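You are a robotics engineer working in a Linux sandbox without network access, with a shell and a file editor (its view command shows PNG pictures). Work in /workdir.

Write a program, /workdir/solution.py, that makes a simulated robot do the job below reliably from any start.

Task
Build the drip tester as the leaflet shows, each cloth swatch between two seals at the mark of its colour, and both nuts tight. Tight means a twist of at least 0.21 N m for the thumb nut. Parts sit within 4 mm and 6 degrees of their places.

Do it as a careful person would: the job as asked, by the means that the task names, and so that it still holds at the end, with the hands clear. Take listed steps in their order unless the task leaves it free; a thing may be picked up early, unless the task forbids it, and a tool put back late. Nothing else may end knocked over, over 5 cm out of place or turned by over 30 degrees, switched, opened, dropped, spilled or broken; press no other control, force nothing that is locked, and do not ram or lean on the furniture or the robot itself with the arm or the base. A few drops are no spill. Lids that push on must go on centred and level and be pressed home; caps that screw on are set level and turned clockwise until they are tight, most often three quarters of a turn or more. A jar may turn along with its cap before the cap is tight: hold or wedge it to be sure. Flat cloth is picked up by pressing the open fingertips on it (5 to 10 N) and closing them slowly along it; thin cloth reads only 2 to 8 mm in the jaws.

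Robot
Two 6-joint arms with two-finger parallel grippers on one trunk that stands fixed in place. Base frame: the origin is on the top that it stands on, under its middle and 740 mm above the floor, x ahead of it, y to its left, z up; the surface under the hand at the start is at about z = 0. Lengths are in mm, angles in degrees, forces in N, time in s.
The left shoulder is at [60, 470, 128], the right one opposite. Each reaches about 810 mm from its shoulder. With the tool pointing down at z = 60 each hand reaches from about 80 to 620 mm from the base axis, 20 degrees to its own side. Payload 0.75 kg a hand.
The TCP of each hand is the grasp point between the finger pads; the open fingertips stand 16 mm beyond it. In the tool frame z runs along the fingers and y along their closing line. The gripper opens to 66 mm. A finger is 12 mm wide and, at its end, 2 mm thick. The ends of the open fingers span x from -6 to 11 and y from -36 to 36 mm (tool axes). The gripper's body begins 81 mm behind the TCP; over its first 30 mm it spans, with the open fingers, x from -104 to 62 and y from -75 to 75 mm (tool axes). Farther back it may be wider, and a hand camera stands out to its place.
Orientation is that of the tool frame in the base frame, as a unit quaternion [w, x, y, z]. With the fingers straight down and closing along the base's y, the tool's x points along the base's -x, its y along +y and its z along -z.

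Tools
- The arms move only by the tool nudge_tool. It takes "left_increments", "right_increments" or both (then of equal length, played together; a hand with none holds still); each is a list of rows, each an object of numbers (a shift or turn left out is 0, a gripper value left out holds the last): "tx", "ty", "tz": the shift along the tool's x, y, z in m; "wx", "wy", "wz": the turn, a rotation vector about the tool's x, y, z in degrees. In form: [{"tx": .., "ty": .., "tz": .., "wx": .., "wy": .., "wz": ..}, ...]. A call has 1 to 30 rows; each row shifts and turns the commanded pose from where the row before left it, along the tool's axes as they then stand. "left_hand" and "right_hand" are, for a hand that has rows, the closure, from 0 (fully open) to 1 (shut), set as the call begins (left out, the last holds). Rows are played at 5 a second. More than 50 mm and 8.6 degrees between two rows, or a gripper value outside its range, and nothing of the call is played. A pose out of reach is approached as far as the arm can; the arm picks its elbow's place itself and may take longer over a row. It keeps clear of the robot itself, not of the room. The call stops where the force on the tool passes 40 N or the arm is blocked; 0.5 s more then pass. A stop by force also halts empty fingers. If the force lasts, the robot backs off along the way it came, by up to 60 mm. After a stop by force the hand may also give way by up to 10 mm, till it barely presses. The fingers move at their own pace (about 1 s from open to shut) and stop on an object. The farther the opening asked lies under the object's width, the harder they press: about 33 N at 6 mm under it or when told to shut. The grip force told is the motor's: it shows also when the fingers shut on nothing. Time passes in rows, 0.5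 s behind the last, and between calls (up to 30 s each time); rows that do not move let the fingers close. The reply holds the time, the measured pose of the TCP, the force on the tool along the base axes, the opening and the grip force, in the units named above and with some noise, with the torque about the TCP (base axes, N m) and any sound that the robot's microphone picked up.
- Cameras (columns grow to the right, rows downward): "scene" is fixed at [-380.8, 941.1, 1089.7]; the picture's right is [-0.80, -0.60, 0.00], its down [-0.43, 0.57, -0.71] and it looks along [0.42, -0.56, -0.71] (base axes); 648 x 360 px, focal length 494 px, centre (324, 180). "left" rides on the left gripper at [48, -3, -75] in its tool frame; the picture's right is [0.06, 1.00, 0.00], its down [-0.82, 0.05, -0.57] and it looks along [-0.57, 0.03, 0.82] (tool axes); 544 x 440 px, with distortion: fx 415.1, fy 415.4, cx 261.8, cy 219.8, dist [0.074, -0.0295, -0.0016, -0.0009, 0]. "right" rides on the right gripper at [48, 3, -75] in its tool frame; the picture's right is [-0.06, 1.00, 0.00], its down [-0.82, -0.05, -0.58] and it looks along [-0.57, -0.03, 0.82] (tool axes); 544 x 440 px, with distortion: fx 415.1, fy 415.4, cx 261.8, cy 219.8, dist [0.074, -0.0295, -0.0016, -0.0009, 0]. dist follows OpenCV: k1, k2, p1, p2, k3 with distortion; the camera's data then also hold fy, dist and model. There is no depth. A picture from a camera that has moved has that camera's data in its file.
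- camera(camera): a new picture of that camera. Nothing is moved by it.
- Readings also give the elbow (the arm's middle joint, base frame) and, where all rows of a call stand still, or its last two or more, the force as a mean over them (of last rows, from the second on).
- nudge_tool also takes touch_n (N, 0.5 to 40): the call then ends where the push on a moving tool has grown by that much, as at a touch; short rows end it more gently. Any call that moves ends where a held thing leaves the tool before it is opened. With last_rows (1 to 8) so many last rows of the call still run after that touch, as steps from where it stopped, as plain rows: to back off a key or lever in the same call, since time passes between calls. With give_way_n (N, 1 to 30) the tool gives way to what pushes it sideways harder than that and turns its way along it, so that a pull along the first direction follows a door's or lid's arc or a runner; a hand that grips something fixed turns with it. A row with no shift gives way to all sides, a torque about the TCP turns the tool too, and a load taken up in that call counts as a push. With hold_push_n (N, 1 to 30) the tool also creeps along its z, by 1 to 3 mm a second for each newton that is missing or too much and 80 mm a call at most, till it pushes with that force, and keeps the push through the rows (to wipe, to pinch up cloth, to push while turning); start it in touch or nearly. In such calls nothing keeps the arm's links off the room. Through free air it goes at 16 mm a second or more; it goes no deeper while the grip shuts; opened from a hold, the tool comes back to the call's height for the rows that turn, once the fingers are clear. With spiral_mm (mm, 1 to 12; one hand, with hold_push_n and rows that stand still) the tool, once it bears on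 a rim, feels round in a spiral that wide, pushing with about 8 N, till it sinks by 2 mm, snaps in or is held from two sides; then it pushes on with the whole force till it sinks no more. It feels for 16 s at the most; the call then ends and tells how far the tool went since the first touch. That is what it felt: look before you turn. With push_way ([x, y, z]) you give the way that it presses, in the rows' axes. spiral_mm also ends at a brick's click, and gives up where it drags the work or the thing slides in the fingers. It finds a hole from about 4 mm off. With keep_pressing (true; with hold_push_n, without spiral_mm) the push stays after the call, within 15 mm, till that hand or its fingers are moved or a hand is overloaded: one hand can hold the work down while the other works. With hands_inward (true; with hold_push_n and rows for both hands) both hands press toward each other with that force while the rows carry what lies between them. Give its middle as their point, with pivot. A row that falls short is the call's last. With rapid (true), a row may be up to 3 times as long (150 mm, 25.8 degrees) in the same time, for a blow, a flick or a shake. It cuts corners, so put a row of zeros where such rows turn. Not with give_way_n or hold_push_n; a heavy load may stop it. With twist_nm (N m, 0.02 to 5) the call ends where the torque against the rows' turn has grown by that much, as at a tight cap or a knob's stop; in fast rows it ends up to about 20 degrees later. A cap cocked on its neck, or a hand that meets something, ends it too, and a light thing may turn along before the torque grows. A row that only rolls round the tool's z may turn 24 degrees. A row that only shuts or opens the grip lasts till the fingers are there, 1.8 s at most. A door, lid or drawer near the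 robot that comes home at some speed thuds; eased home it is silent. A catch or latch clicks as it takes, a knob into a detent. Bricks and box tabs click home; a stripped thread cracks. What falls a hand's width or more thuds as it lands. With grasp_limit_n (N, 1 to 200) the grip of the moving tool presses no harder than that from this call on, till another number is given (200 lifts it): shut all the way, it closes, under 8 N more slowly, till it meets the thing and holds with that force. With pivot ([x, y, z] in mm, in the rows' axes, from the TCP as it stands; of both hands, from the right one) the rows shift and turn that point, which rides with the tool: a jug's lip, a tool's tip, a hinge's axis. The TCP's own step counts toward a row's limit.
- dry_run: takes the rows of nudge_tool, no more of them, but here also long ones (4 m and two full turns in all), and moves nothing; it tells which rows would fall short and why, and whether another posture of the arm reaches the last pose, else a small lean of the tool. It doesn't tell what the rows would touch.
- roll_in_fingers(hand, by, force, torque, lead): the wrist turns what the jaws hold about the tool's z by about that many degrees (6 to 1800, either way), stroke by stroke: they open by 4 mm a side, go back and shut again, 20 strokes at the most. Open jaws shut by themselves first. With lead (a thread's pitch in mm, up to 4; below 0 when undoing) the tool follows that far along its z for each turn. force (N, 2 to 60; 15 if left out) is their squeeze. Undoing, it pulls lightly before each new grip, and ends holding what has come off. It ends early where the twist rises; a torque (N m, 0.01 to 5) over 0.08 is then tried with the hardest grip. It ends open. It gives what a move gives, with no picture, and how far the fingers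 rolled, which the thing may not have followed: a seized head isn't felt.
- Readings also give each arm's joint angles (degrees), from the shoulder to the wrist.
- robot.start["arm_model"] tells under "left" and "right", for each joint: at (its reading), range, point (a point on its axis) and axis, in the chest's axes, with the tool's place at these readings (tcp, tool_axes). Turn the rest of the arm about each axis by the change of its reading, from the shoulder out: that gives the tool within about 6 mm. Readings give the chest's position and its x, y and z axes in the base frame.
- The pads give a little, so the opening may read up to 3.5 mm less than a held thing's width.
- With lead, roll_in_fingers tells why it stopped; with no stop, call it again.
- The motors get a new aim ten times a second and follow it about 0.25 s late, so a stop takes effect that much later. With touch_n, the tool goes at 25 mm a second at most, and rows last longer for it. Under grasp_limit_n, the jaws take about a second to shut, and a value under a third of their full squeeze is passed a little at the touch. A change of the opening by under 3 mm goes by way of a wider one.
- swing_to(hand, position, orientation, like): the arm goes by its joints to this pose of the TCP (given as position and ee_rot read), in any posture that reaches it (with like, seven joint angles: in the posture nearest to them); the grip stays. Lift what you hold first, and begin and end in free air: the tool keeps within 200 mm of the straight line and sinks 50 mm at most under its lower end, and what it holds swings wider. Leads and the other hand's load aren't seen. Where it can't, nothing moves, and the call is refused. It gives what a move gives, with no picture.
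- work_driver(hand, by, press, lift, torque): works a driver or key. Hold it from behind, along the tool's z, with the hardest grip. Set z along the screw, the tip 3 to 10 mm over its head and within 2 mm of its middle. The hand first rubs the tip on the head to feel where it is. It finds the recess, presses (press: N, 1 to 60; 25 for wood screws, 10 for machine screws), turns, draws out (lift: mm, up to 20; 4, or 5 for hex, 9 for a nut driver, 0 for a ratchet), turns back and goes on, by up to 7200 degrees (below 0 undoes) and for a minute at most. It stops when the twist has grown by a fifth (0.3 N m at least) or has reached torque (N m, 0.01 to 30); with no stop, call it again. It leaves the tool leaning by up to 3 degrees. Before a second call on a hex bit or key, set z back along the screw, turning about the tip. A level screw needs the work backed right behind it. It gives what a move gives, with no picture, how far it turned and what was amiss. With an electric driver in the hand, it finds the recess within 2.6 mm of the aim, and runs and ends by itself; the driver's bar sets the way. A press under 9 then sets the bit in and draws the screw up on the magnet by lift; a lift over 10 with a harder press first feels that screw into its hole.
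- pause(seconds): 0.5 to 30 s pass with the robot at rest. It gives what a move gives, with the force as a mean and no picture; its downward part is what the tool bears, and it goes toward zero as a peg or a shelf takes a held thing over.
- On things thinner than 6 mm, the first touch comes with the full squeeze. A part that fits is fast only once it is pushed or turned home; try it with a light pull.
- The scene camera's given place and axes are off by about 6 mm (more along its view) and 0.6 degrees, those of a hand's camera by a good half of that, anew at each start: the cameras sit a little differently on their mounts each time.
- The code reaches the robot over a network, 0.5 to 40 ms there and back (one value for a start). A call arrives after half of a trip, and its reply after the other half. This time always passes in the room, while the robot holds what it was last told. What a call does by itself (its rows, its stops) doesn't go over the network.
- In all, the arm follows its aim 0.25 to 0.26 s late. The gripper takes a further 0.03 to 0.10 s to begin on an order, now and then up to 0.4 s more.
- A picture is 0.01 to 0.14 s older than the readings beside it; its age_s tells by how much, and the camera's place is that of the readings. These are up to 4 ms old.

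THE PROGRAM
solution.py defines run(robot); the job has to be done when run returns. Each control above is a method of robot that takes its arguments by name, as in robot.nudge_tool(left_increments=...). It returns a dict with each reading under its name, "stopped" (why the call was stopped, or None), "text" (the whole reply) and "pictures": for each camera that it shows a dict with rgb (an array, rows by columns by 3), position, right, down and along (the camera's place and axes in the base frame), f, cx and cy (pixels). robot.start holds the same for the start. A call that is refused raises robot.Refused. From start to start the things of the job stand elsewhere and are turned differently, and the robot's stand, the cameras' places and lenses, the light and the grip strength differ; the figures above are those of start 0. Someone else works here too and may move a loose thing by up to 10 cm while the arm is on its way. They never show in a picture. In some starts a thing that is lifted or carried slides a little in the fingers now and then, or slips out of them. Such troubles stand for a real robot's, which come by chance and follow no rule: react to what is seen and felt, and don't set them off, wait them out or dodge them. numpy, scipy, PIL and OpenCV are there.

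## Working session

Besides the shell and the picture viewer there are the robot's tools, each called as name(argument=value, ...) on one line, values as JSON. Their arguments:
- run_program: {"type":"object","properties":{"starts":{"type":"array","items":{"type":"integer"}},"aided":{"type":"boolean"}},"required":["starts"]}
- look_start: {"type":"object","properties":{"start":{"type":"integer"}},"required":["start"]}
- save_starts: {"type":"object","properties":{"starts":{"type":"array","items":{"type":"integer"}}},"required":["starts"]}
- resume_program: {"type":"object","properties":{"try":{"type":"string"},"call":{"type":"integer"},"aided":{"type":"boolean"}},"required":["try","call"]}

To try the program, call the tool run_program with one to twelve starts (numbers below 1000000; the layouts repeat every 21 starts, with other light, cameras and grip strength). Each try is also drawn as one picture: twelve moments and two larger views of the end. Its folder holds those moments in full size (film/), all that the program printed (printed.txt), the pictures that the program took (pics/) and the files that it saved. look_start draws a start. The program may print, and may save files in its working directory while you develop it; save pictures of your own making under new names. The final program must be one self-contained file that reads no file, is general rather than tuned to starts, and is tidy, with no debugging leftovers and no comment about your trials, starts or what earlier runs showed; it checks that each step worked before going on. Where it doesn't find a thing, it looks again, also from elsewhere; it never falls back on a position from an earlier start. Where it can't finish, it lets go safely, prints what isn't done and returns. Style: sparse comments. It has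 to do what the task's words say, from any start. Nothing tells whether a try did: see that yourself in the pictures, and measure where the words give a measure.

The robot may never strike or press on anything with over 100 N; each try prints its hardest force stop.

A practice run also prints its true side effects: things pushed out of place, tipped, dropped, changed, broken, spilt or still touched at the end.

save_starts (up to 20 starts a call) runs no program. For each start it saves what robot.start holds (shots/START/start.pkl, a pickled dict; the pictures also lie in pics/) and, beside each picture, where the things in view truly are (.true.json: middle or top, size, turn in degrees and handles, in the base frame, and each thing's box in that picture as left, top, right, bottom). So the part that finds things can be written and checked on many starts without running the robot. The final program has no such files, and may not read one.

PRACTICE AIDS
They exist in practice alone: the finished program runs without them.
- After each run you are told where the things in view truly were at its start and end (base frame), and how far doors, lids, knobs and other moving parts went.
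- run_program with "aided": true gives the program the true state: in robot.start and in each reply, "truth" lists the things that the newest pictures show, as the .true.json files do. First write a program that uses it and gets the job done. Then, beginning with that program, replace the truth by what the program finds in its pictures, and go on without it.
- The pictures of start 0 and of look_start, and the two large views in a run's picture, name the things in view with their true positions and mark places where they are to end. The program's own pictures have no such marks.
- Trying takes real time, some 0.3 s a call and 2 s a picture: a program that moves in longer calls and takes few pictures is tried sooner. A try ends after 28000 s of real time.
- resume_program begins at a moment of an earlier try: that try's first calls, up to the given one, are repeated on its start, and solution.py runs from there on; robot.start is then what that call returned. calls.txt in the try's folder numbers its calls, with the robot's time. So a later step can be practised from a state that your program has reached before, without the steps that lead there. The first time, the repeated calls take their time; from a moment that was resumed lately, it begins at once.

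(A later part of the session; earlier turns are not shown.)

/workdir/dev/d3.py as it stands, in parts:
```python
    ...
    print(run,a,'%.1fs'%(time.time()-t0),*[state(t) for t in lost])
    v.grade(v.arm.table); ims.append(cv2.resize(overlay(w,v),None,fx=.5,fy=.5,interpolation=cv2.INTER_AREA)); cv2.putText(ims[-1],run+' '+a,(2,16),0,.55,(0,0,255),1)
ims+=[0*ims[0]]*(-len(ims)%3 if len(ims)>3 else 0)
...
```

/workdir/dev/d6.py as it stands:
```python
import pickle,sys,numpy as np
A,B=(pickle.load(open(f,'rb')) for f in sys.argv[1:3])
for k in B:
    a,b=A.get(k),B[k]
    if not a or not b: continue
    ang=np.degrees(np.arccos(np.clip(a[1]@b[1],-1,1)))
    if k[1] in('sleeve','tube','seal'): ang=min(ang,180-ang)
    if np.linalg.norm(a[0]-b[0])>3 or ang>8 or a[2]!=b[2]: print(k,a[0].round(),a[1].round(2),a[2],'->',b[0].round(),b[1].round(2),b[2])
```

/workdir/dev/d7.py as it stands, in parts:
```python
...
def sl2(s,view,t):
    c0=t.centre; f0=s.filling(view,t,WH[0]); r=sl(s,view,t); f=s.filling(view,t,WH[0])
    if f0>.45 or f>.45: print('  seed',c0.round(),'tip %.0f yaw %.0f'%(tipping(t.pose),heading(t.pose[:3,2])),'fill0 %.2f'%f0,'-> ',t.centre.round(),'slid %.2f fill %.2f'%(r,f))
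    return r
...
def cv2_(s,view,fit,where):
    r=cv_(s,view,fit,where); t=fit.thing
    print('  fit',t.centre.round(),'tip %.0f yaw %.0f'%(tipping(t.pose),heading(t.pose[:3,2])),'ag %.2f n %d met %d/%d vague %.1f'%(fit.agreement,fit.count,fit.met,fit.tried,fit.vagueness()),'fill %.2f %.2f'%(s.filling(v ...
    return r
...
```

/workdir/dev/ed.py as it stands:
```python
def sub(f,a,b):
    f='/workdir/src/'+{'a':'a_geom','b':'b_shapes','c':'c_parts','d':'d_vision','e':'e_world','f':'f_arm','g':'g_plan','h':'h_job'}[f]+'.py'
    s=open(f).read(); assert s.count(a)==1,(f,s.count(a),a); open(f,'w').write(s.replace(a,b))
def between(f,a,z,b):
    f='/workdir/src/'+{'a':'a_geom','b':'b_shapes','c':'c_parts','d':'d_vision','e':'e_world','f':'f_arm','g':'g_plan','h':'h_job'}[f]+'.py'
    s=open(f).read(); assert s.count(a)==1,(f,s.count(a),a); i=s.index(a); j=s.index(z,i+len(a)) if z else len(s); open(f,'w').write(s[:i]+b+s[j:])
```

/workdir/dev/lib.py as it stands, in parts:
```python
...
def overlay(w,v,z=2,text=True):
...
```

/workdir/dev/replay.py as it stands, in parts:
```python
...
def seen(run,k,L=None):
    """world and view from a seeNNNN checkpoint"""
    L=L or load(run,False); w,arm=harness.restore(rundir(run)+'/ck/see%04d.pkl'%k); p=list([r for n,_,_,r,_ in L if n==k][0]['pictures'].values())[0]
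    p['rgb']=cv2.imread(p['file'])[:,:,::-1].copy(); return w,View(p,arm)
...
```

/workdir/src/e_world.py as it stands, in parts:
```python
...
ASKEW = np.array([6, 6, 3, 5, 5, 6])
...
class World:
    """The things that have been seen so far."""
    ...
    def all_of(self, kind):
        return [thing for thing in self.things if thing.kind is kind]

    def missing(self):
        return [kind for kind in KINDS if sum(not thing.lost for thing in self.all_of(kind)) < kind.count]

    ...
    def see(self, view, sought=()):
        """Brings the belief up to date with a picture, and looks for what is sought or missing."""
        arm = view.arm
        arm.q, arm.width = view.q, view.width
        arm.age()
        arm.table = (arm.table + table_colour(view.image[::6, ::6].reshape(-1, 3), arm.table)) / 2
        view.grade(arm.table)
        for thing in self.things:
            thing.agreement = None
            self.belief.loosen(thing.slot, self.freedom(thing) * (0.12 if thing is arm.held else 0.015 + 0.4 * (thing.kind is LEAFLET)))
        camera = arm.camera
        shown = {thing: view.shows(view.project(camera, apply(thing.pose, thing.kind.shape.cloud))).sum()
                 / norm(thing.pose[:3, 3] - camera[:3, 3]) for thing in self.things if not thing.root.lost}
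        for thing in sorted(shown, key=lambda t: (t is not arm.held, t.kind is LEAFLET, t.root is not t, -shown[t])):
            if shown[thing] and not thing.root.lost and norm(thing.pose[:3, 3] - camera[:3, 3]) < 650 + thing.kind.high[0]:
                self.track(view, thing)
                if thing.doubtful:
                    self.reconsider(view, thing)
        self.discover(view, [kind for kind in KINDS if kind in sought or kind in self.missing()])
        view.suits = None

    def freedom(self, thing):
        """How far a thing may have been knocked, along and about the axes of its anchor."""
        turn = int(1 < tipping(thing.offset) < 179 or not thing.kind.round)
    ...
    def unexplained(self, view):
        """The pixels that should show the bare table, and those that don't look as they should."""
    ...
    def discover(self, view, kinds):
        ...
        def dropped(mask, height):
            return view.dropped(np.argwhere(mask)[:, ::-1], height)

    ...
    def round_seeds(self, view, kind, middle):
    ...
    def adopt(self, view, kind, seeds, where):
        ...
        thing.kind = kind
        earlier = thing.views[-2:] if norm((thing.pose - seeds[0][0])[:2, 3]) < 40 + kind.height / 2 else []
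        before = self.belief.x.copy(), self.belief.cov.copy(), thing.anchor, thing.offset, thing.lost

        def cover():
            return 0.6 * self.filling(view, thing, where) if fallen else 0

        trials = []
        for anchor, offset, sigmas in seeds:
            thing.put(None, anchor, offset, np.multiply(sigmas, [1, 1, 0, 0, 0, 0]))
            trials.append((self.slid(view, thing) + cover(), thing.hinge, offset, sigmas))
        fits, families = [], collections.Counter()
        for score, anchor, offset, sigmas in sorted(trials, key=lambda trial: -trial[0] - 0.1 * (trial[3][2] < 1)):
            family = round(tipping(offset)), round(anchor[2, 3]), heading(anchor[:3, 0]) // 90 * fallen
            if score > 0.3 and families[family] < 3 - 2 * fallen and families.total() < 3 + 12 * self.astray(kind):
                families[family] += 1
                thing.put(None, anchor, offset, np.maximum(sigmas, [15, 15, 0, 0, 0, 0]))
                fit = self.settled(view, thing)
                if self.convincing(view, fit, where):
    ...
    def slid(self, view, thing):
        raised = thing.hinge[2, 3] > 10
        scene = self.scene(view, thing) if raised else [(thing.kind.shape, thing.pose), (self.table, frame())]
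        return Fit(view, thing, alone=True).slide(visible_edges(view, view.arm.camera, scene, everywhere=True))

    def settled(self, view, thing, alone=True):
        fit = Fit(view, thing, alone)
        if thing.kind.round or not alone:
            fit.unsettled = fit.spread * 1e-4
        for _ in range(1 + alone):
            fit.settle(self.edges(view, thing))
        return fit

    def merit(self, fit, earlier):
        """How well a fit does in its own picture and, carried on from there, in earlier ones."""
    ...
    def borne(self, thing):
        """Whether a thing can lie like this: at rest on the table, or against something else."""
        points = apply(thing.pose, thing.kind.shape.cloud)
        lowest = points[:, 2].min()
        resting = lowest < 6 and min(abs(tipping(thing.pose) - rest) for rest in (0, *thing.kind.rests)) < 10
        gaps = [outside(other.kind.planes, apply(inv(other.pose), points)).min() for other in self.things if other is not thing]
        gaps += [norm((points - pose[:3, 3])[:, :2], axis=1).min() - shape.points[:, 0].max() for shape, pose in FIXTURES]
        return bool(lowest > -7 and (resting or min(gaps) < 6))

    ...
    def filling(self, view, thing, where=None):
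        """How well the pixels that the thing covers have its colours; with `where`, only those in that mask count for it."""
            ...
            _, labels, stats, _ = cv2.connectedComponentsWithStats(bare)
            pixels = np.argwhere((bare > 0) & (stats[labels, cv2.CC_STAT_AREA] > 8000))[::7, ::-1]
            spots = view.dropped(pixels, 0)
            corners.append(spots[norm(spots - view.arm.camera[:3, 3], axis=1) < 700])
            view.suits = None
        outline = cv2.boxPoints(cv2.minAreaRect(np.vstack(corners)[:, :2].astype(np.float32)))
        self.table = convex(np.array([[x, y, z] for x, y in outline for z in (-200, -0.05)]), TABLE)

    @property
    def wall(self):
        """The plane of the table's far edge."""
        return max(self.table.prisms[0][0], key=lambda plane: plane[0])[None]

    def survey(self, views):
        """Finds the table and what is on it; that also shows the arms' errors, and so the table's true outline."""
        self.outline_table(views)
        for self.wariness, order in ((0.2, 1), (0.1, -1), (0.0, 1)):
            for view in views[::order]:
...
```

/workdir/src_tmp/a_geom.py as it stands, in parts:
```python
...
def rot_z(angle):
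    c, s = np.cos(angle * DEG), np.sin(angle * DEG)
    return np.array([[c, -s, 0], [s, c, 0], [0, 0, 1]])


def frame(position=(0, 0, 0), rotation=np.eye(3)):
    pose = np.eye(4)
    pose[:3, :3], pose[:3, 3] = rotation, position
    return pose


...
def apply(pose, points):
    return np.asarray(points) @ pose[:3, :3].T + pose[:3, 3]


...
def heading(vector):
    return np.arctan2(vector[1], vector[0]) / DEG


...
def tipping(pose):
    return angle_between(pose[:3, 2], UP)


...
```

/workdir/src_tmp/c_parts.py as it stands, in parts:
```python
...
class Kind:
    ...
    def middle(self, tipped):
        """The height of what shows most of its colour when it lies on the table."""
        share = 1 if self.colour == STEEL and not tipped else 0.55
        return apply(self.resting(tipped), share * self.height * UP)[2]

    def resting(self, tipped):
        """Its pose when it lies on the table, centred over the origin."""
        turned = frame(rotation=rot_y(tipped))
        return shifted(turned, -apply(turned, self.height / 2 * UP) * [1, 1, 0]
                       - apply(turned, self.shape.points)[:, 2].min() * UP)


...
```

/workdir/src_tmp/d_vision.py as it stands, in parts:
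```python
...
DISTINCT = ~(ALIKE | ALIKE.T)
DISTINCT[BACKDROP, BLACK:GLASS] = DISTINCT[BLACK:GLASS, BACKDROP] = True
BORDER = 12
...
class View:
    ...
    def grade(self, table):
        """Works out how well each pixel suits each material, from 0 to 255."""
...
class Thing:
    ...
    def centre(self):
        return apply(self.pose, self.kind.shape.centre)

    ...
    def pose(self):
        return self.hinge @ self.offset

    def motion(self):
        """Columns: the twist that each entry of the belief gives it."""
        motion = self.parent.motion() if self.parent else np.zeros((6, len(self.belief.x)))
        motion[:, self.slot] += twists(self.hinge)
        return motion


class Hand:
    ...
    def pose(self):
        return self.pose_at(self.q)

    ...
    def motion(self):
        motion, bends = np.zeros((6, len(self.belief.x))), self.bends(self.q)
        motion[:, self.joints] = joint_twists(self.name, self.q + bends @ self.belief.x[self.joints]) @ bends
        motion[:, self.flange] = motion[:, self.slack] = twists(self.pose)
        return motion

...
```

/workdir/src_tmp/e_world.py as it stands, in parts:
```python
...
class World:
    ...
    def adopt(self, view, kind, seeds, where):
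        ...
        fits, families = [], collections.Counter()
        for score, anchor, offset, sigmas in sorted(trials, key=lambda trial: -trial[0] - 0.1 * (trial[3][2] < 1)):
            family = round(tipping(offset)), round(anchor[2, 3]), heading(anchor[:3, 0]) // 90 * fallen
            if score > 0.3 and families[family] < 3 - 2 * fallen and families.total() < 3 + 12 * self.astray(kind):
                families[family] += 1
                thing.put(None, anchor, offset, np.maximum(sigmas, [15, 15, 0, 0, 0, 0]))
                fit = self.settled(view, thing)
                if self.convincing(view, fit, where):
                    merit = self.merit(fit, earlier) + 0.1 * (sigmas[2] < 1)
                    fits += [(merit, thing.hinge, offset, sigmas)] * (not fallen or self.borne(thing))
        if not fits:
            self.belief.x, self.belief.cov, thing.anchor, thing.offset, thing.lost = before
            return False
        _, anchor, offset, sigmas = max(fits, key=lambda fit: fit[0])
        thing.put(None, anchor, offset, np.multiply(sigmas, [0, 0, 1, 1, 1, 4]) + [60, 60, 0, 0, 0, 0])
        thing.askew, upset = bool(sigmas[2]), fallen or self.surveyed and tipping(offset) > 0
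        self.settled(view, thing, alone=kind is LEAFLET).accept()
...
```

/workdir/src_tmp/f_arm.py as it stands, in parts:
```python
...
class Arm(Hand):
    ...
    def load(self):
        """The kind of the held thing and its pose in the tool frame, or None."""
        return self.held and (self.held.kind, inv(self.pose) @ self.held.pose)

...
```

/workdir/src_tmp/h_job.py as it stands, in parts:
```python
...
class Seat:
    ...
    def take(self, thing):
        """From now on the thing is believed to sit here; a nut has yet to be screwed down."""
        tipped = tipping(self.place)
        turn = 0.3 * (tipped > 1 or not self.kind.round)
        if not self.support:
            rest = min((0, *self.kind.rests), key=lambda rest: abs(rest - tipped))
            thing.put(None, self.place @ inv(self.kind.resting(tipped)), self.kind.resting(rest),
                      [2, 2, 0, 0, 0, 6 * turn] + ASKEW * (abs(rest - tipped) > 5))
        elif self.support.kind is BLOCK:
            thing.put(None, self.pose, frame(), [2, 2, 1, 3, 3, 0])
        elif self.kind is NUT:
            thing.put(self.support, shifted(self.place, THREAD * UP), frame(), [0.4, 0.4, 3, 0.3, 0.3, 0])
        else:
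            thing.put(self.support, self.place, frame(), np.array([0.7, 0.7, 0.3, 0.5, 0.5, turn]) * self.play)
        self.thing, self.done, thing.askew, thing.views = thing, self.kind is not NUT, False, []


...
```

View /workdir/tmp/m.png

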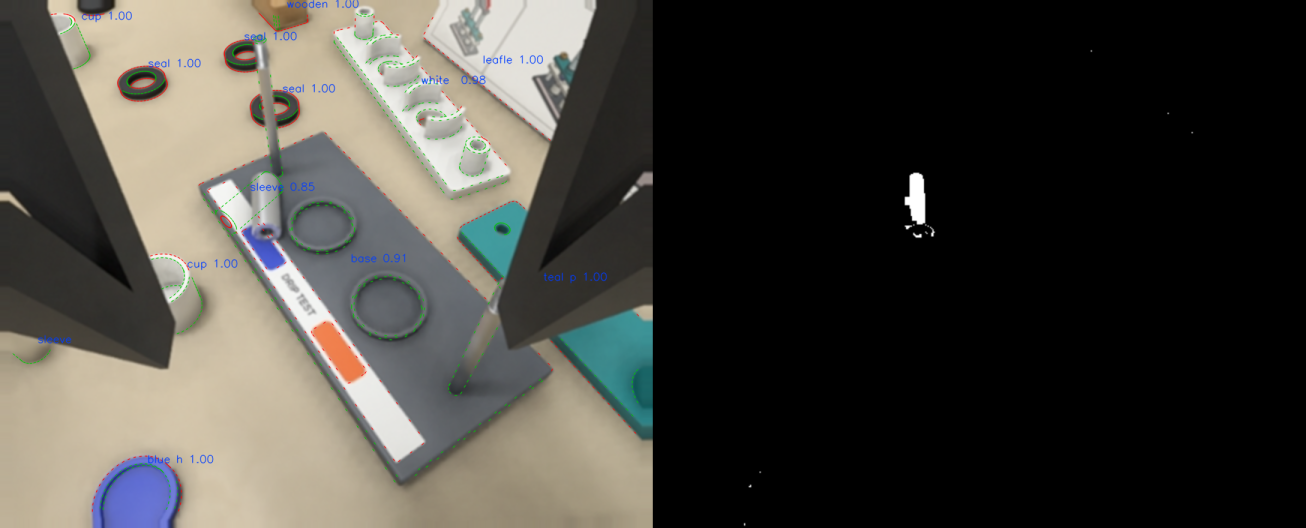

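```bash
cd /workdir/dev; python - <<'E'
from ed import *
sub('e','''        for anchor, offset, sigmas in seeds:
            thing.put(None, anchor, offset, np.multiply(sigmas, [1, 1, 0, 0, 0, 0]))
''','''        for (anchor, offset, sigmas), leeway in itertools.product(seeds, (1, 0.15) if fallen and kind.round else (1,)):
            thing.put(None, anchor, offset, np.multiply(sigmas, [leeway, leeway, 0, 0, 0, 0]))
''')
sub('e',"return 0.6 * self.filling(view, thing, where) if fallen else 0","return self.filling(view, thing, where) if fallen else 0")
E
export OMP_NUM_THREADS=1 OPENBLAS_NUM_THREADS=1; python d7.py 21_81 108 | cut -c1-160 | grep -v "seed" | head -40;  V=1 python d3.py 21_81 108 111 113 2>&1 | cut -c1-200 | head -60
```

```text
adopt sleeve 1 [253. -11.  13.]
  fit [246. -10.  38.] tip 0 yaw 65 ag 0.05 n 21 met 28/71 vague 2.3 fill 0.31 0.00 False
adopt sleeve 1 [ 265. -223.   13.]
adopt sleeve 98 [221. -61.   0.]
  fit [233. -48.  31.] tip 71 yaw -96 ag 0.60 n 20 met 46/79 vague 3.1 fill 0.96 0.49 True
  fit [231. -36.  24.] tip 90 yaw -79 ag 0.70 n 20 met 41/77 vague 3.1 fill 0.97 0.33 True
  fit [228. -41.  31.] tip 76 yaw -83 ag 0.70 n 20 met 43/80 vague 3.1 fill 0.98 0.38 True
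  fit [231. -37.  24.] tip 90 yaw 101 ag 0.70 n 20 met 44/79 vague 3.3 fill 0.98 0.34 True
  fit [225. -47.  32.] tip 67 yaw 97 ag 0.56 n 9 met 26/54 vague 3.8 fill 0.92 0.36 False
  fit [230. -60.  24.] tip 93 yaw 79 ag 0.65 n 26 met 42/80 vague 3.3 fill 0.78 0.33 True
  fit [219. -35.  22.] tip 88 yaw -156 ag 0.85 n 20 met 50/75 vague 2.6 fill 0.99 0.30 False
  fit [214. -43.  31.] tip 66 yaw -177 ag 0.85 n 20 met 40/79 vague 2.7 fill 0.97 0.25 False
  fit [220. -49.  40.] tip 33 yaw -122 ag 0.41 n 22 met 37/78 vague 3.3 fill 0.96 0.23 False
  fit [216. -54.  40.] tip 16 yaw -133 ag 0.56 n 25 met 36/84 vague 3.1 fill 0.99 0.07 False
  fit [223. -53.  40.] tip 16 yaw 170 ag 0.20 n 20 met 30/74 vague 3.1 fill 1.00 0.05 False
  fit [227. -49.  31.] tip 71 yaw 46 ag 0.38 n 13 met 26/64 vague 3.8 fill 0.85 0.41 False
  fit [229. -67.  40.] tip 17 yaw -51 ag 0.37 n 27 met 36/82 vague 3.1 fill 0.94 0.02 False
  fit [227. -53.  40.] tip 37 yaw -180 ag 0.35 n 20 met 34/83 vague 3.0 fill 0.99 0.00 False
  fit [228. -58.  40.] tip 35 yaw -64 ag 0.27 n 22 met 34/80 vague 3.2 fill 0.94 0.00 False
      sleeve [233. -48.  31.] tip 71 ag 0.60 n 20 ev 6 merit 0.63 0 True
      sleeve [231. -36.  24.] tip 90 ag 0.70 n 20 ev 2 merit 0.71 0 True
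      sleeve [228. -41.  31.] tip 76 ag 0.70 n 20 ev 3 merit 0.71 0 True
      sleeve [231. -37.  24.] tip 90 ag 0.70 n 20 ev 4 merit 0.72 0 True
      sleeve [230. -60.  24.] tip 93 ag 0.65 n 26 ev 2 merit 0.66 0 True
21_81 108 2.6s ('sleeve', [235.0, -25.0, 23.0], 'c', [233.0, -48.0, 31.0], 'tip 71', '0.60', 1)
      sleeve [233. -46.  27.] tip 69 ag 0.65 n 20 ev 10 merit 0.64 1 True
      sleeve [232. -49.  31.] tip 70 ag 0.70 n 20 ev 12 merit 0.70 1 True
      sleeve [233. -48.  31.] tip 70 ag 0.75 n 20 ev 10 merit 0.66 1 True
      sleeve [236. -43.  24.] tip 87 ag 0.60 n 20 ev 2 merit 0.56 1 True
      sleeve [237. -43.  24.] tip 94 ag 0.60 n 20 ev 3 merit 0.56 1 True
21_81 111 2.5s ('sleeve', [235.0, -26.0, 24.0], 'c', [231.0, -49.0, 32.0], 'tip 70', '0.75', 2)
      sleeve [231. -49.  32.] tip 71 ag 0.60 n 20 ev 14 merit 0.69 2 True
      sleeve [234. -44.  22.] tip 96 ag 0.80 n 20 ev 5 merit 0.77 2 True
      sleeve [234. -45.  22.] tip 84 ag 0.75 n 20 ev 2 merit 0.76 2 True
      sleeve [232. -48.  31.] tip 71 ag 0.70 n 20 ev 6 merit 0.71 2 True
      sleeve [235. -45.  23.] tip 84 ag 0.70 n 20 ev 9 merit 0.61 2 True
21_81 113 2.5s ('sleeve', [235.0, -26.0, 23.0], 'c', [232.0, -49.0, 31.0], 'tip 71', '0.60', 3)
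```

```bash
cd /workdir/dev; export OMP_NUM_THREADS=1 OPENBLAS_NUM_THREADS=1; sed 's/fx=.5,fy=.5/fx=1,fy=1/' d3.py > d3b.py; python d3b.py 21_81 108 111 113 >/dev/null; python - <<'E'
import cv2,numpy as np
im=cv2.imread('/workdir/tmp/m.png'); W=1088
cs=[im[260:460,340:540],im[440:680,W+470:W+710],im[460:680,2*W+460:2*W+680]]
cv2.imwrite('/workdir/tmp/m.png',np.hstack([cv2.resize(c,(500,500),interpolation=cv2.INTER_CUBIC) for c in cs]))
E
```

```text
(no output)
```

View /workdir/tmp/m.png

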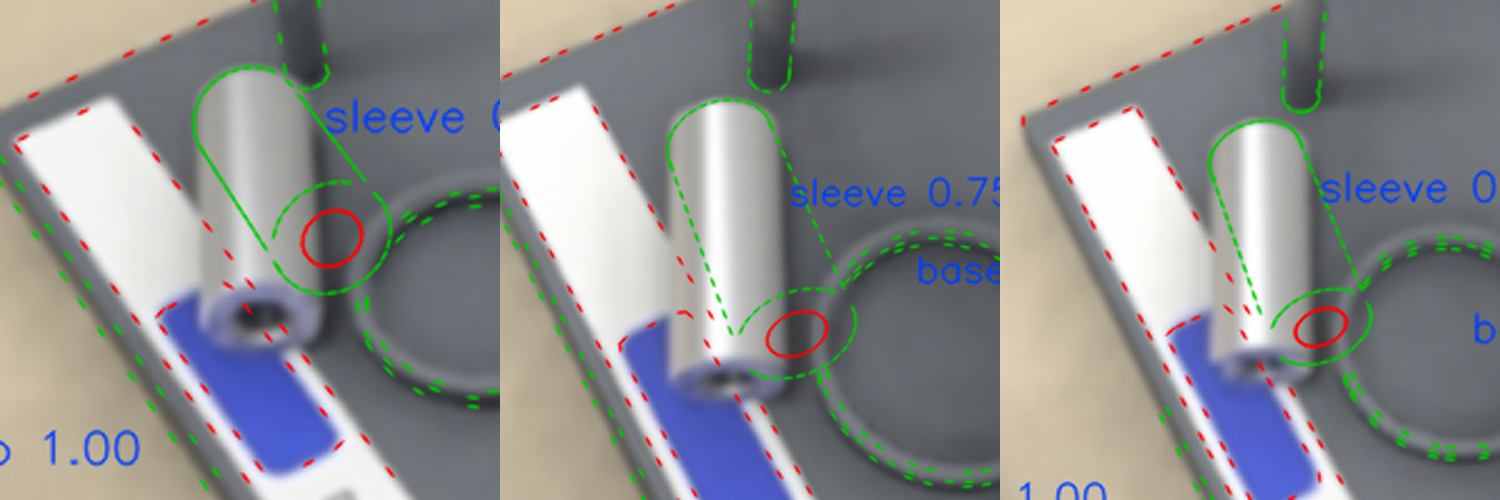

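```bash
cd /workdir/dev; python - <<'E'
from ed import *
sub('d',"DISTINCT[BACKDROP, BLACK:GLASS] = DISTINCT[BLACK:GLASS, BACKDROP] = True","DISTINCT[BACKDROP, BLACK:GLASS] = DISTINCT[BLACK:GLASS, BACKDROP] = DISTINCT[STEEL, GREY] = DISTINCT[GREY, STEEL] = True")
E
export OMP_NUM_THREADS=1 OPENBLAS_NUM_THREADS=1; python d7.py 21_81 108 | cut -c1-160 | grep -v "seed" | head -40;  V=1 python d3.py 21_81 108 111 113 2>&1 | cut -c1-200 | head -60; python d5.py ../tmp/new.pkl; python d6.py ../tmp/old.pkl ../tmp/new.pkl
```

```text
adopt sleeve 1 [253. -11.  13.]
  fit [246. -10.  38.] tip 0 yaw 65 ag 0.05 n 21 met 28/71 vague 2.3 fill 0.31 0.00 False
adopt sleeve 1 [ 265. -223.   13.]
  fit [ 264. -223.   38.] tip 1 yaw 116 ag 0.07 n 14 met 8/66 vague 2.7 fill 0.96 0.00 False
adopt sleeve 98 [221. -61.   0.]
  fit [236. -47.  32.] tip 66 yaw -88 ag 0.59 n 54 met 45/80 vague 3.2 fill 0.99 0.41 False
  fit [231. -48.  31.] tip 69 yaw -102 ag 0.71 n 55 met 51/79 vague 3.1 fill 0.92 0.52 True
  fit [239. -42.  31.] tip 68 yaw 180 ag 0.42 n 57 met 35/82 vague 3.0 fill 0.97 0.26 False
  fit [242. -46.  23.] tip 93 yaw 111 ag 0.52 n 58 met 37/84 vague 3.6 fill 0.90 0.27 False
  fit [244. -44.  23.] tip 86 yaw -63 ag 0.47 n 57 met 37/82 vague 2.9 fill 0.93 0.24 False
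  fit [231. -44.  31.] tip 70 yaw 108 ag 0.39 n 41 met 25/58 vague 3.4 fill 0.92 0.29 False
  fit [230. -44.  23.] tip 82 yaw -106 ag 0.54 n 54 met 43/79 vague 3.1 fill 0.89 0.54 False
  fit [230. -44.  23.] tip 99 yaw 74 ag 0.55 n 53 met 43/79 vague 3.4 fill 0.88 0.53 False
  fit [228. -49.  32.] tip 75 yaw 75 ag 0.46 n 56 met 40/82 vague 3.2 fill 0.90 0.41 False
  fit [232. -36.  24.] tip 89 yaw 170 ag 0.18 n 33 met 11/51 vague 3.9 fill 0.97 0.23 False
  fit [226. -55.  40.] tip 35 yaw -171 ag 0.45 n 29 met 37/83 vague 3.1 fill 0.99 0.01 False
  fit [231. -62.  40.] tip 34 yaw -56 ag 0.25 n 40 met 32/82 vague 3.0 fill 0.98 0.00 False
  fit [222. -58.  40.] tip 14 yaw 170 ag 0.14 n 36 met 26/80 vague 3.2 fill 0.95 0.14 False
  fit [235. -20.  10.] tip 90 yaw -82 ag 0.58 n 19 met 19/32 vague 0.9 fill 0.98 0.42 False
  fit [246. -61.  40.] tip 37 yaw -121 ag 0.30 n 47 met 26/76 vague 3.2 fill 0.96 0.00 False
      sleeve [231. -48.  31.] tip 69 ag 0.71 n 55 ev 12 merit 0.77 0 True
21_81 108 2.7s ('sleeve', [236.0, -24.0, 22.0], 'c', [231.0, -47.0, 31.0], 'tip 68', '0.73', 1)
      sleeve [232. -48.  31.] tip 69 ag 0.74 n 57 ev 16 merit 0.73 1 True
      sleeve [232. -50.  32.] tip 70 ag 0.76 n 59 ev 14 merit 0.79 1 True
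      sleeve [234. -43.  23.] tip 80 ag 0.62 n 55 ev 12 merit 0.68 1 True
      sleeve [235. -47.  32.] tip 65 ag 0.61 n 59 ev 4 merit 0.56 1 True
21_81 111 2.7s ('sleeve', [235.0, -26.0, 24.0], 'c', [231.0, -50.0, 32.0], 'tip 71', '0.69', 2)
      sleeve [232. -48.  31.] tip 73 ag 0.67 n 57 ev 15 merit 0.76 2 True
      sleeve [232. -48.  32.] tip 69 ag 0.72 n 58 ev 16 merit 0.77 2 True
      sleeve [231. -48.  25.] tip 97 ag 0.71 n 56 ev 10 merit 0.76 2 True
      sleeve [232. -47.  23.] tip 84 ag 0.69 n 55 ev 11 merit 0.77 2 True
21_81 113 2.6s ('sleeve', [235.0, -25.0, 22.0], 'c', [231.0, -48.0, 32.0], 'tip 68', '0.71', 3)
64 cases 4.738858234137297
('20_66', 'seal', (172, 174, 176)) [304.  85.  18.] [ 0.03 -0.02  1.  ] False -> [308. 106.  22.] [-0.8 -0.6  0. ] True
('20_66', 'blue hoop', (271, 273, 275)) [ 340. -117.   17.] [0.55 0.09 0.83] False -> [ 340. -115.   13.] [0.53 0.07 0.84] False
('20_75', 'sleeve', (62, 64, 69)) [298.  -4.  10.] [0.86 0.51 0.  ] False -> [300.  -6.   5.] [0.86 0.51 0.01] False
('21_81', 'sleeve', (84, 86, 88)) [236. -12.  37.] [ 0. -0.  1.] False -> [240. -13.  37.] [-0.2   0.06  0.98] False
('21_81', 'sleeve', (108, 111, 113)) [216. -38.  32.] [-0.88 -0.37  0.31] False -> [231. -48.  32.] [-0.16 -0.91  0.37] False
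```

```bash
cd /workdir/dev; cat > x.py <<'E'
from replay import *
w,v=seen('21_81',108); t=[t for t in w.all_of(SLEEVE) if t.lost][0]
d=World.discover; World.discover=lambda *a:None; w.see(v); v.grade(v.arm.table)
where=np.logical_or(*w.unexplained(v))
seeds=w.round_seeds(v,SLEEVE,v.dropped(np.argwhere(where&(v.suits[STEEL]>128)&(cv2.dilate(v.suits[GREY],np.ones((25,25)))>200))[:,::-1],SLEEVE.middle(0)).mean(0))
print({(round(tipping(o)),round(a[2,3],1)) for a,o,s in seeds})
ims=[]
for yaw in (-100,-110,-120,-130,-140):
  for c in ([229,-42,13.4],):
    t.put(None,frame(c,rot_z(yaw)),SLEEVE.resting(90),[2,2,0,0,0,0]); s=w.slid(v,t); c1=t.centre; f=w.filling(v,t,where)
    t.put(None,t.hinge,SLEEVE.resting(90),[15,15,2.5,5,7,10]); fit=w.settled(v,t)
    print(yaw,c1.round(),'%.2f %.2f'%(s,f),t.centre.round(),'tip %.0f yaw %.0f'%(tipping(t.pose),heading(t.pose[:3,2])),'ag %.2f n %d met %d/%d'%(fit.agreement,fit.count,fit.met,fit.tried),'%.2f'%w.filling(v,t,where))
    t.lost=False; ims.append(cv2.resize(overlay(w,v,text=False)[260:460,340:540],(320,320),interpolation=cv2.INTER_CUBIC)); t.lost=True
cv2.imwrite('/workdir/tmp/m.png',np.hstack(ims))
E
export OMP_NUM_THREADS=1 OPENBLAS_NUM_THREADS=1; python x.py
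```

```text
{(70, np.float64(-0.0)), (0, np.float64(0.0)), (70, np.float64(13.5)), (0, np.float64(13.6)), (90, np.float64(13.4)), (35, np.float64(-0.0)), (90, np.float64(-0.0)), (35, np.float64(13.6)), (15, np.float64(0.0)), (15, np.float64(13.6))}
-100 [229. -46.  23.] 0.71 0.51 [229. -47.  23.] tip 89 yaw -107 ag 0.76 n 58 met 56/81 0.53
-110 [229. -46.  23.] 0.64 0.51 [229. -46.  23.] tip 87 yaw -109 ag 0.66 n 59 met 46/81 0.52
-120 [228. -44.  23.] 0.53 0.49 [227. -46.  23.] tip 89 yaw -113 ag 0.70 n 60 met 50/83 0.52
-130 [230. -39.  23.] 0.47 0.46 [229. -41.  23.] tip 84 yaw -126 ag 0.36 n 59 met 33/84 0.48
-140 [231. -37.  23.] 0.43 0.40 [232. -36.  24.] tip 93 yaw -137 ag 0.36 n 56 met 27/80 0.42
```

View /workdir/tmp/m.png

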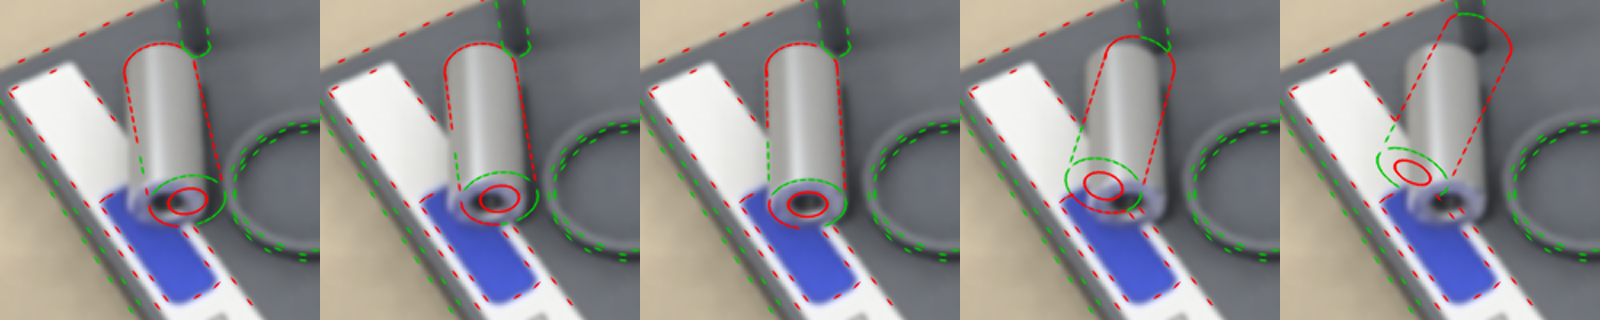

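```bash
cd /workdir/dev; export OMP_NUM_THREADS=1 OPENBLAS_NUM_THREADS=1; grep -E "MOVE|TROUBLE|DROP|FOUND" ../runs/020_start66/trace.txt | cut -c1-150 | awk '$1>160 && $1<215' | head -20; V=1 python d3.py 20_66 172 174 176 2>&1 | cut -c1-200 | head -50
```

```text
 165 DROP seal 6 12 [262.  -1. 119.]
 165 TROUBLE the seal slipped out of the fingers
 172   FOUND seal [(array([303.,  85.,  15.]), 'tip 4', '0.77', 1)]
 174   FOUND seal [(array([305.,  83.,  -0.]), 'tip 0', '0.41', 2)]
 176   FOUND seal [(array([303.,  85.,  14.]), 'tip 2', '0.82', 3)]
 202 MOVE t=252 real=406 seal [304.  85.  14.] tip 2 left cost 1.0 tilt 10 turn 330  -> table [140.  40.   0.]
 204 TROUBLE the seal is not where it was
 205 MOVE t=262 real=414 seal [304.  84.  13.] tip 2 left cost 9.0 tilt 30 turn 0  -> white plate [40.  0. 10.]
      seal [306. 106.  22.] tip 90 ag 0.68 n 25 ev 4 merit 0.70 0 True
      seal [307. 106.  22.] tip 90 ag 0.65 n 20 ev 2 merit 0.66 0 True
      seal [303.  85.  20.] tip 7 ag 0.88 n 56 ev 28 merit 1.02 0 True
      seal [302.  87.  29.] tip 32 ag 0.90 n 50 ev 18 merit 0.99 0 True
      seal [302.  87.  29.] tip 34 ag 0.80 n 51 ev 12 merit 0.87 0 True
      seal [303.  85.  22.] tip 19 ag 0.78 n 50 ev 21 merit 0.89 0 True
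      seal [303.  85.  20.] tip 19 ag 0.69 n 55 ev 14 merit 0.76 0 True
      seal [302.  87.  28.] tip 33 ag 0.69 n 54 ev 10 merit 0.73 0 True
20_66 172 2.9s ('seal', [311.0, 108.0, 22.0], 'c', [308.0, 106.0, 22.0], 'tip 90', '0.56', 1)
20_66 174 0.4s ('seal', [311.0, 108.0, 22.0], 'c', [307.0, 106.0, 22.0], 'tip 90', 'lost', 1)
20_66 176 0.4s ('seal', [311.0, 108.0, 22.0], 'c', [308.0, 106.0, 22.0], 'tip 90', 'lost', 1)
```

View /workdir/tmp/m.png

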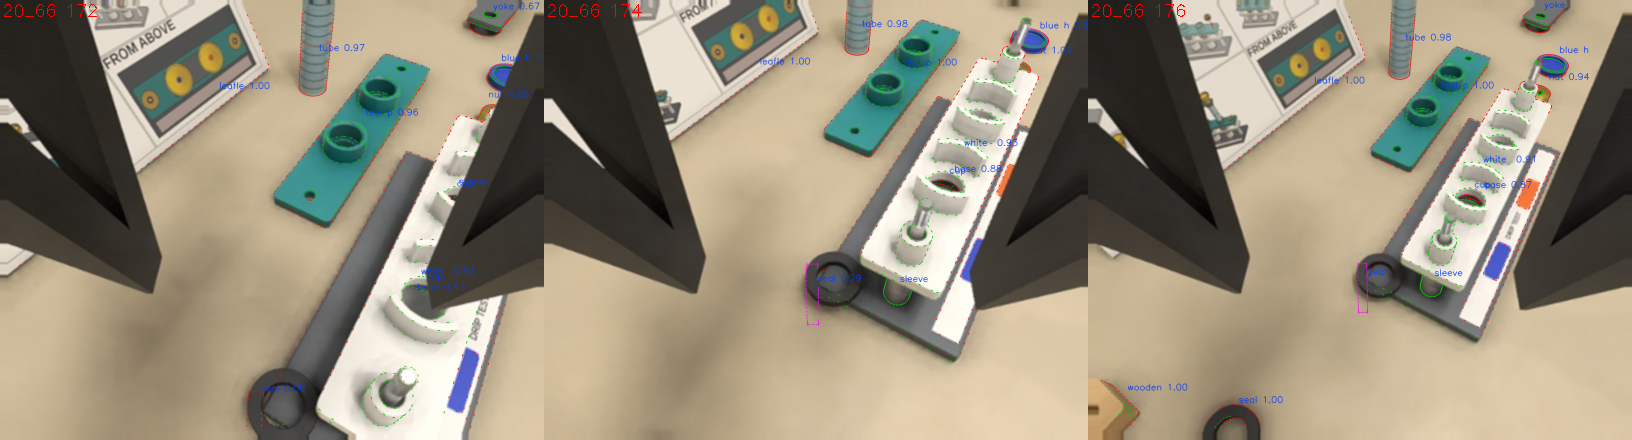

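```bash
cd /workdir/dev; cp ../src_tmp/e_world.py ../src/e_world.py; python - <<'E'
from ed import *
sub('e',"merit = self.merit(fit, earlier) + 0.1 * (sigmas[2] < 1)","merit = self.merit(fit, earlier) + 0.05 * (sigmas[2] < 1) + 0.05 * kind.at_rest(thing.pose)")
sub('e','''        resting = lowest < 6 and min(abs(tipping(thing.pose) - rest) for rest in (0, *thing.kind.rests)) < 10
''','''        resting = lowest < 6 and thing.kind.at_rest(thing.pose)
''')
sub('c','''    def resting(self, tipped):''','''    def rest_near(self, tipped):
        return min((0, *self.rests), key=lambda rest: abs(rest - tipped))

    def at_rest(self, pose):
        return abs(self.rest_near(tipping(pose)) - tipping(pose)) < 10

    def resting(self, tipped):''')
sub('h','''            rest = min((0, *self.kind.rests), key=lambda rest: abs(rest - tipped))
            thing.put(None, self.place @ inv(self.kind.resting(tipped)), self.kind.resting(rest),
                      [2, 2, 0, 0, 0, 6 * turn] + ASKEW * (abs(rest - tipped) > 5))
''','''            thing.put(None, self.place @ inv(self.kind.resting(tipped)), self.kind.resting(self.kind.rest_near(tipped)),
                      [2, 2, 0, 0, 0, 6 * turn] + ASKEW * (not self.kind.at_rest(self.place)))
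''')
E
export OMP_NUM_THREADS=1 OPENBLAS_NUM_THREADS=1;  V=1 python d3.py 21_81 108 111 113 2>&1 | cut -c1-200 | head -60; python d5.py ../tmp/new.pkl; python d6.py ../tmp/old.pkl ../tmp/new.pkl
```

```text
21_81 108 1.9s ('sleeve', [265.0, -226.0, 0.0], 'c', [265.0, -226.0, 25.0], 'tip 0', 'lost', 0)
21_81 111 1.8s ('sleeve', [265.0, -226.0, 0.0], 'c', [265.0, -226.0, 25.0], 'tip 0', 'lost', 0)
      sleeve [227. -46.  31.] tip 70 ag 0.68 n 34 ev 8 merit 0.72 0 True
21_81 113 1.7s ('sleeve', [218.0, -68.0, 22.0], 'c', [227.0, -46.0, 30.0], 'tip 71', '0.65', 1)
64 cases 3.2996552661061287
('21_81', 'sleeve', (108, 111, 113)) [216. -38.  32.] [-0.88 -0.37  0.31] False -> [227. -46.  30.] [0.38 0.87 0.32] False
('21_87', 'nut', (431, 434, 437)) [ 255. -557.    8.] [0. 0. 1.] False -> [ 256. -558.    5.] [-0.05 -0.02  1.  ] False
```

```bash
cd /workdir/dev; python - <<'E'
from ed import *
sub('e',"0.05 * (sigmas[2] < 1) + 0.05 * kind.at_rest","0.1 * (sigmas[2] < 1) + 0.05 * kind.at_rest")
sub('e','''        for anchor, offset, sigmas in seeds:
            thing.put(None, anchor, offset, np.multiply(sigmas, [1, 1, 0, 0, 0, 0]))
            trials.append((self.slid(view, thing), thing.hinge, offset, sigmas))
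''','''        glossy = fallen and kind is SLEEVE
        for (anchor, offset, sigmas), leeway in itertools.product(seeds, (1, 0.15) if glossy else (1,)):
            thing.put(None, anchor, offset, np.multiply(sigmas, [leeway, leeway, 0, 0, 0, 0]))
            score = self.slid(view, thing) + (self.filling(view, thing, where) if glossy else 0)
            trials.append((score, thing.hinge, offset, sigmas))
''')
E
export OMP_NUM_THREADS=1 OPENBLAS_NUM_THREADS=1;  V=1 python d3.py 21_81 108 111 113 2>&1 | cut -c1-200 | head -60; python d5.py ../tmp/new.pkl; python d6.py ../tmp/old.pkl ../tmp/new.pkl
```

```text
      sleeve [231. -48.  31.] tip 69 ag 0.71 n 55 ev 12 merit 0.77 0 True
21_81 108 2.9s ('sleeve', [236.0, -24.0, 22.0], 'c', [231.0, -47.0, 31.0], 'tip 68', '0.73', 1)
      sleeve [232. -48.  31.] tip 69 ag 0.74 n 57 ev 16 merit 0.73 1 True
      sleeve [232. -50.  32.] tip 70 ag 0.76 n 59 ev 14 merit 0.79 1 True
      sleeve [234. -43.  23.] tip 80 ag 0.62 n 55 ev 12 merit 0.68 1 True
      sleeve [235. -47.  32.] tip 65 ag 0.61 n 59 ev 4 merit 0.56 1 True
21_81 111 2.8s ('sleeve', [235.0, -26.0, 24.0], 'c', [231.0, -50.0, 32.0], 'tip 71', '0.69', 2)
      sleeve [232. -48.  31.] tip 73 ag 0.67 n 57 ev 15 merit 0.76 2 True
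      sleeve [232. -48.  32.] tip 69 ag 0.72 n 58 ev 16 merit 0.77 2 True
      sleeve [231. -48.  25.] tip 97 ag 0.71 n 56 ev 10 merit 0.76 2 True
      sleeve [232. -47.  23.] tip 84 ag 0.69 n 55 ev 11 merit 0.77 2 True
21_81 113 2.7s ('sleeve', [237.0, -23.0, 20.0], 'c', [232.0, -47.0, 23.0], 'tip 83', '0.74', 3)
64 cases 3.3350462205708027
('20_75', 'sleeve', (62, 64, 69)) [298.  -4.  10.] [0.86 0.51 0.  ] False -> [300.  -6.   5.] [0.86 0.51 0.01] False
('21_81', 'sleeve', (108, 111, 113)) [216. -38.  32.] [-0.88 -0.37  0.31] False -> [232. -47.  23.] [-0.2  -0.97  0.11] False
```

```bash
cd /workdir/dev; export OMP_NUM_THREADS=1 OPENBLAS_NUM_THREADS=1;  V=1 python d3.py 20_75 62 64 69 2>&1 | cut -c1-200 | head -60;  V=1 SRC=/workdir/src_tmp python d3.py 20_75 62 64 69 2>&1 | cut -c1-200 | head -60
```

```text
      sleeve [298.  -4.  10.] tip 90 ag 0.76 n 67 ev 18 merit 0.85 0 True
      sleeve [298.  -4.  10.] tip 90 ag 0.78 n 59 ev 16 merit 0.86 0 True
20_75 62 1.5s ('sleeve', [277.0, -17.0, 10.0], 'c', [298.0, -4.0, 10.0], 'tip 90', '0.78', 1)
      sleeve [300.  -6.   7.] tip 89 ag 0.88 n 66 ev 25 merit 0.94 1 True
      sleeve [299.  -1.  14.] tip 73 ag 0.92 n 49 ev 22 merit 0.87 1 False
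20_75 64 1.3s ('sleeve', [278.0, -19.0, 5.0], 'c', [300.0, -6.0, 5.0], 'tip 89', '0.86', 2)
      sleeve [298.  -4.  10.] tip 90 ag 0.78 n 59 ev 16 merit 0.86 0 True
      sleeve [298.  -4.  10.] tip 90 ag 0.76 n 72 ev 19 merit 0.86 0 True
      sleeve [296.   2.  17.] tip 72 ag 0.61 n 61 ev 4 merit 0.63 0 False
20_75 62 1.2s ('sleeve', [277.0, -17.0, 10.0], 'c', [298.0, -4.0, 10.0], 'tip 90', '0.78', 1)
      sleeve [298.  -4.  10.] tip 90 ag 0.86 n 59 ev 22 merit 0.93 1 True
      sleeve [299.  -1.  14.] tip 73 ag 0.92 n 49 ev 22 merit 0.87 1 False
20_75 64 1.0s ('sleeve', [277.0, -17.0, 10.0], 'c', [298.0, -4.0, 10.0], 'tip 90', '0.85', 2)
```

```bash
cd /workdir/dev; python - <<'E'
from ed import *
sub('e','''        glossy = fallen and kind is SLEEVE
        for (anchor, offset, sigmas), leeway in itertools.product(seeds, (1, 0.15) if glossy else (1,)):
            thing.put(None, anchor, offset, np.multiply(sigmas, [leeway, leeway, 0, 0, 0, 0]))
            score = self.slid(view, thing) + (self.filling(view, thing, where) if glossy else 0)
            trials.append((score, thing.hinge, offset, sigmas))
''','''        for anchor, offset, sigmas in seeds:
            leeway = 0.2 if kind is SLEEVE and anchor[2, 3] > 10 else 1
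            thing.put(None, anchor, offset, np.multiply(sigmas, [leeway, leeway, 0, 0, 0, 0]))
            trials.append((self.slid(view, thing), thing.hinge, offset, sigmas))
''')
E
export OMP_NUM_THREADS=1 OPENBLAS_NUM_THREADS=1;  V=1 python d3.py 21_81 108 111 113 2>&1 | cut -c1-200 | head -60; python d5.py ../tmp/new.pkl sleeve; python d6.py ../tmp/old.pkl ../tmp/new.pkl
```

```text
21_81 108 1.3s ('sleeve', [265.0, -226.0, 0.0], 'c', [265.0, -226.0, 25.0], 'tip 0', 'lost', 0)
21_81 111 1.3s ('sleeve', [265.0, -226.0, 0.0], 'c', [265.0, -226.0, 25.0], 'tip 0', 'lost', 0)
      sleeve [227. -46.  30.] tip 70 ag 0.71 n 34 ev 10 merit 0.76 0 True
      sleeve [235. -47.  31.] tip 66 ag 0.60 n 58 ev 8 merit 0.64 0 True
21_81 113 1.2s ('sleeve', [218.0, -67.0, 21.0], 'c', [227.0, -46.0, 30.0], 'tip 70', '0.68', 1)
9 cases 3.5410310427347818
('21_81', 'sleeve', (84, 86, 88)) [236. -12.  37.] [ 0. -0.  1.] False -> [238.  -6.  25.] [0. 0. 1.] False
('21_81', 'sleeve', (108, 111, 113)) [216. -38.  32.] [-0.88 -0.37  0.31] False -> [227. -46.  30.] [0.37 0.86 0.35] False
```

```bash
cd /workdir/dev; python - <<'E'
from ed import *
sub('e','''        for anchor, offset, sigmas in seeds:
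            leeway = 0.2 if kind is SLEEVE and anchor[2, 3] > 10 else 1
            thing.put(None, anchor, offset, np.multiply(sigmas, [leeway, leeway, 0, 0, 0, 0]))
            trials.append((self.slid(view, thing), thing.hinge, offset, sigmas))
''','''        glossy = kind is SLEEVE and any(anchor[2, 3] > 10 for anchor, _, _ in seeds)
        for (anchor, offset, sigmas), leeway in itertools.product(seeds, (1, 0.15) if glossy else (1,)):
            thing.put(None, anchor, offset, np.multiply(sigmas, [leeway, leeway, 0, 0, 0, 0]))
            score = self.slid(view, thing) + (self.filling(view, thing, where) if glossy else 0)
            trials.append((score, thing.hinge, offset, sigmas))
''')
sub('e','''        self.discover(view, [kind for kind in KINDS if kind in sought or kind in self.missing()])
''','''        self.discover(view, [kind for kind in KINDS if kind in sought or kind in self.missing()])
        for thing in self.things:
            if thing.askew and not thing.parent and not thing.lost:
                thing.surface()
''')
sub('d','''    @property
    def centre(self):''','''    def surface(self):
        """Nothing sinks into the table."""
        for _ in range(3):
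            lowest = min(apply(self.pose, self.kind.shape.points), key=lambda point: point[2])
            rate = np.r_[UP, np.cross(lowest, UP)] @ self.motion()[:, self.slot]
            gain = self.belief.cov[self.slot, self.slot] @ rate
            self.belief.x[self.slot] -= gain * min(lowest[2] + 0.5, 0) / (rate @ gain + 0.1)

    @property
    def centre(self):''')
E
export OMP_NUM_THREADS=1 OPENBLAS_NUM_THREADS=1;  python d5.py ../tmp/new.pkl; python d6.py ../tmp/old.pkl ../tmp/new.pkl; python - <<'E'
import pickle,numpy as np
A,B=(pickle.load(open(f,'rb')) for f in ('../tmp/old.pkl','../tmp/new.pkl'))
for k in B:
    if A[k] and np.linalg.norm(A[k][0]-B[k][0])>.5: print(k,A[k][0].round(1),B[k][0].round(1),A[k][1].round(2),B[k][1].round(2))
E
```

```text
64 cases 3.1672141887247562
('21_81', 'sleeve', (108, 111, 113)) [216. -38.  32.] [-0.88 -0.37  0.31] False -> [231. -48.  26.] [ 0.21  0.97 -0.12] False
('21_89', 'funnel', (673, 675, 678)) [116. 146.  14.] [-0.93  0.02  0.37] False -> [116. 148.  16.] [-0.93  0.02  0.37] False
('20_70', 'cup', (413, 415, 417)) [259.5 111.   34.2] [260.5 110.6  34.1] [0.   0.01 1.  ] [-0.06  0.03  1.  ]
('20_71', 'funnel', (614, 617, 620)) [254.4 369.5  14.6] [253.8 369.8  15.9] [-0.43  0.82  0.38] [-0.42  0.82  0.38]
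('20_76', 'funnel', (418, 421, 424)) [218.5 360.4  19.1] [218.1 360.3  19.9] [-0.79  0.57  0.24] [-0.79  0.57  0.24]
('21_78', 'funnel', (1548, 1552, 1555)) [151.8 159.6  14.1] [151.8 157.7  16.1] [0.91 0.19 0.38] [0.91 0.2  0.38]
('21_81', 'sleeve', (84, 86, 88)) [235.7 -12.1  37. ] [235.  -14.2  38.1] [ 0. -0.  1.] [0.02 0.06 1.  ]
('21_81', 'sleeve', (108, 111, 113)) [216.1 -38.   31.8] [230.8 -48.4  25.9] [-0.88 -0.37  0.31] [ 0.21  0.97 -0.12]
('21_88', 'funnel', (460, 463, 466)) [341.9 356.2  25.8] [340.9 356.5  28. ] [ 0.01  0.02 -1.  ] [ 0.01  0.02 -1.  ]
('21_89', 'funnel', (673, 675, 678)) [116.3 146.4  13.6] [116.1 147.7  16.3] [-0.93  0.02  0.37] [-0.93  0.02  0.37]
('21_89', 'funnel', (699, 701, 703)) [511.4 413.8  27.2] [511.  413.9  28.1] [-0.   -0.02 -1.  ] [-0.   -0.02 -1.  ]
```

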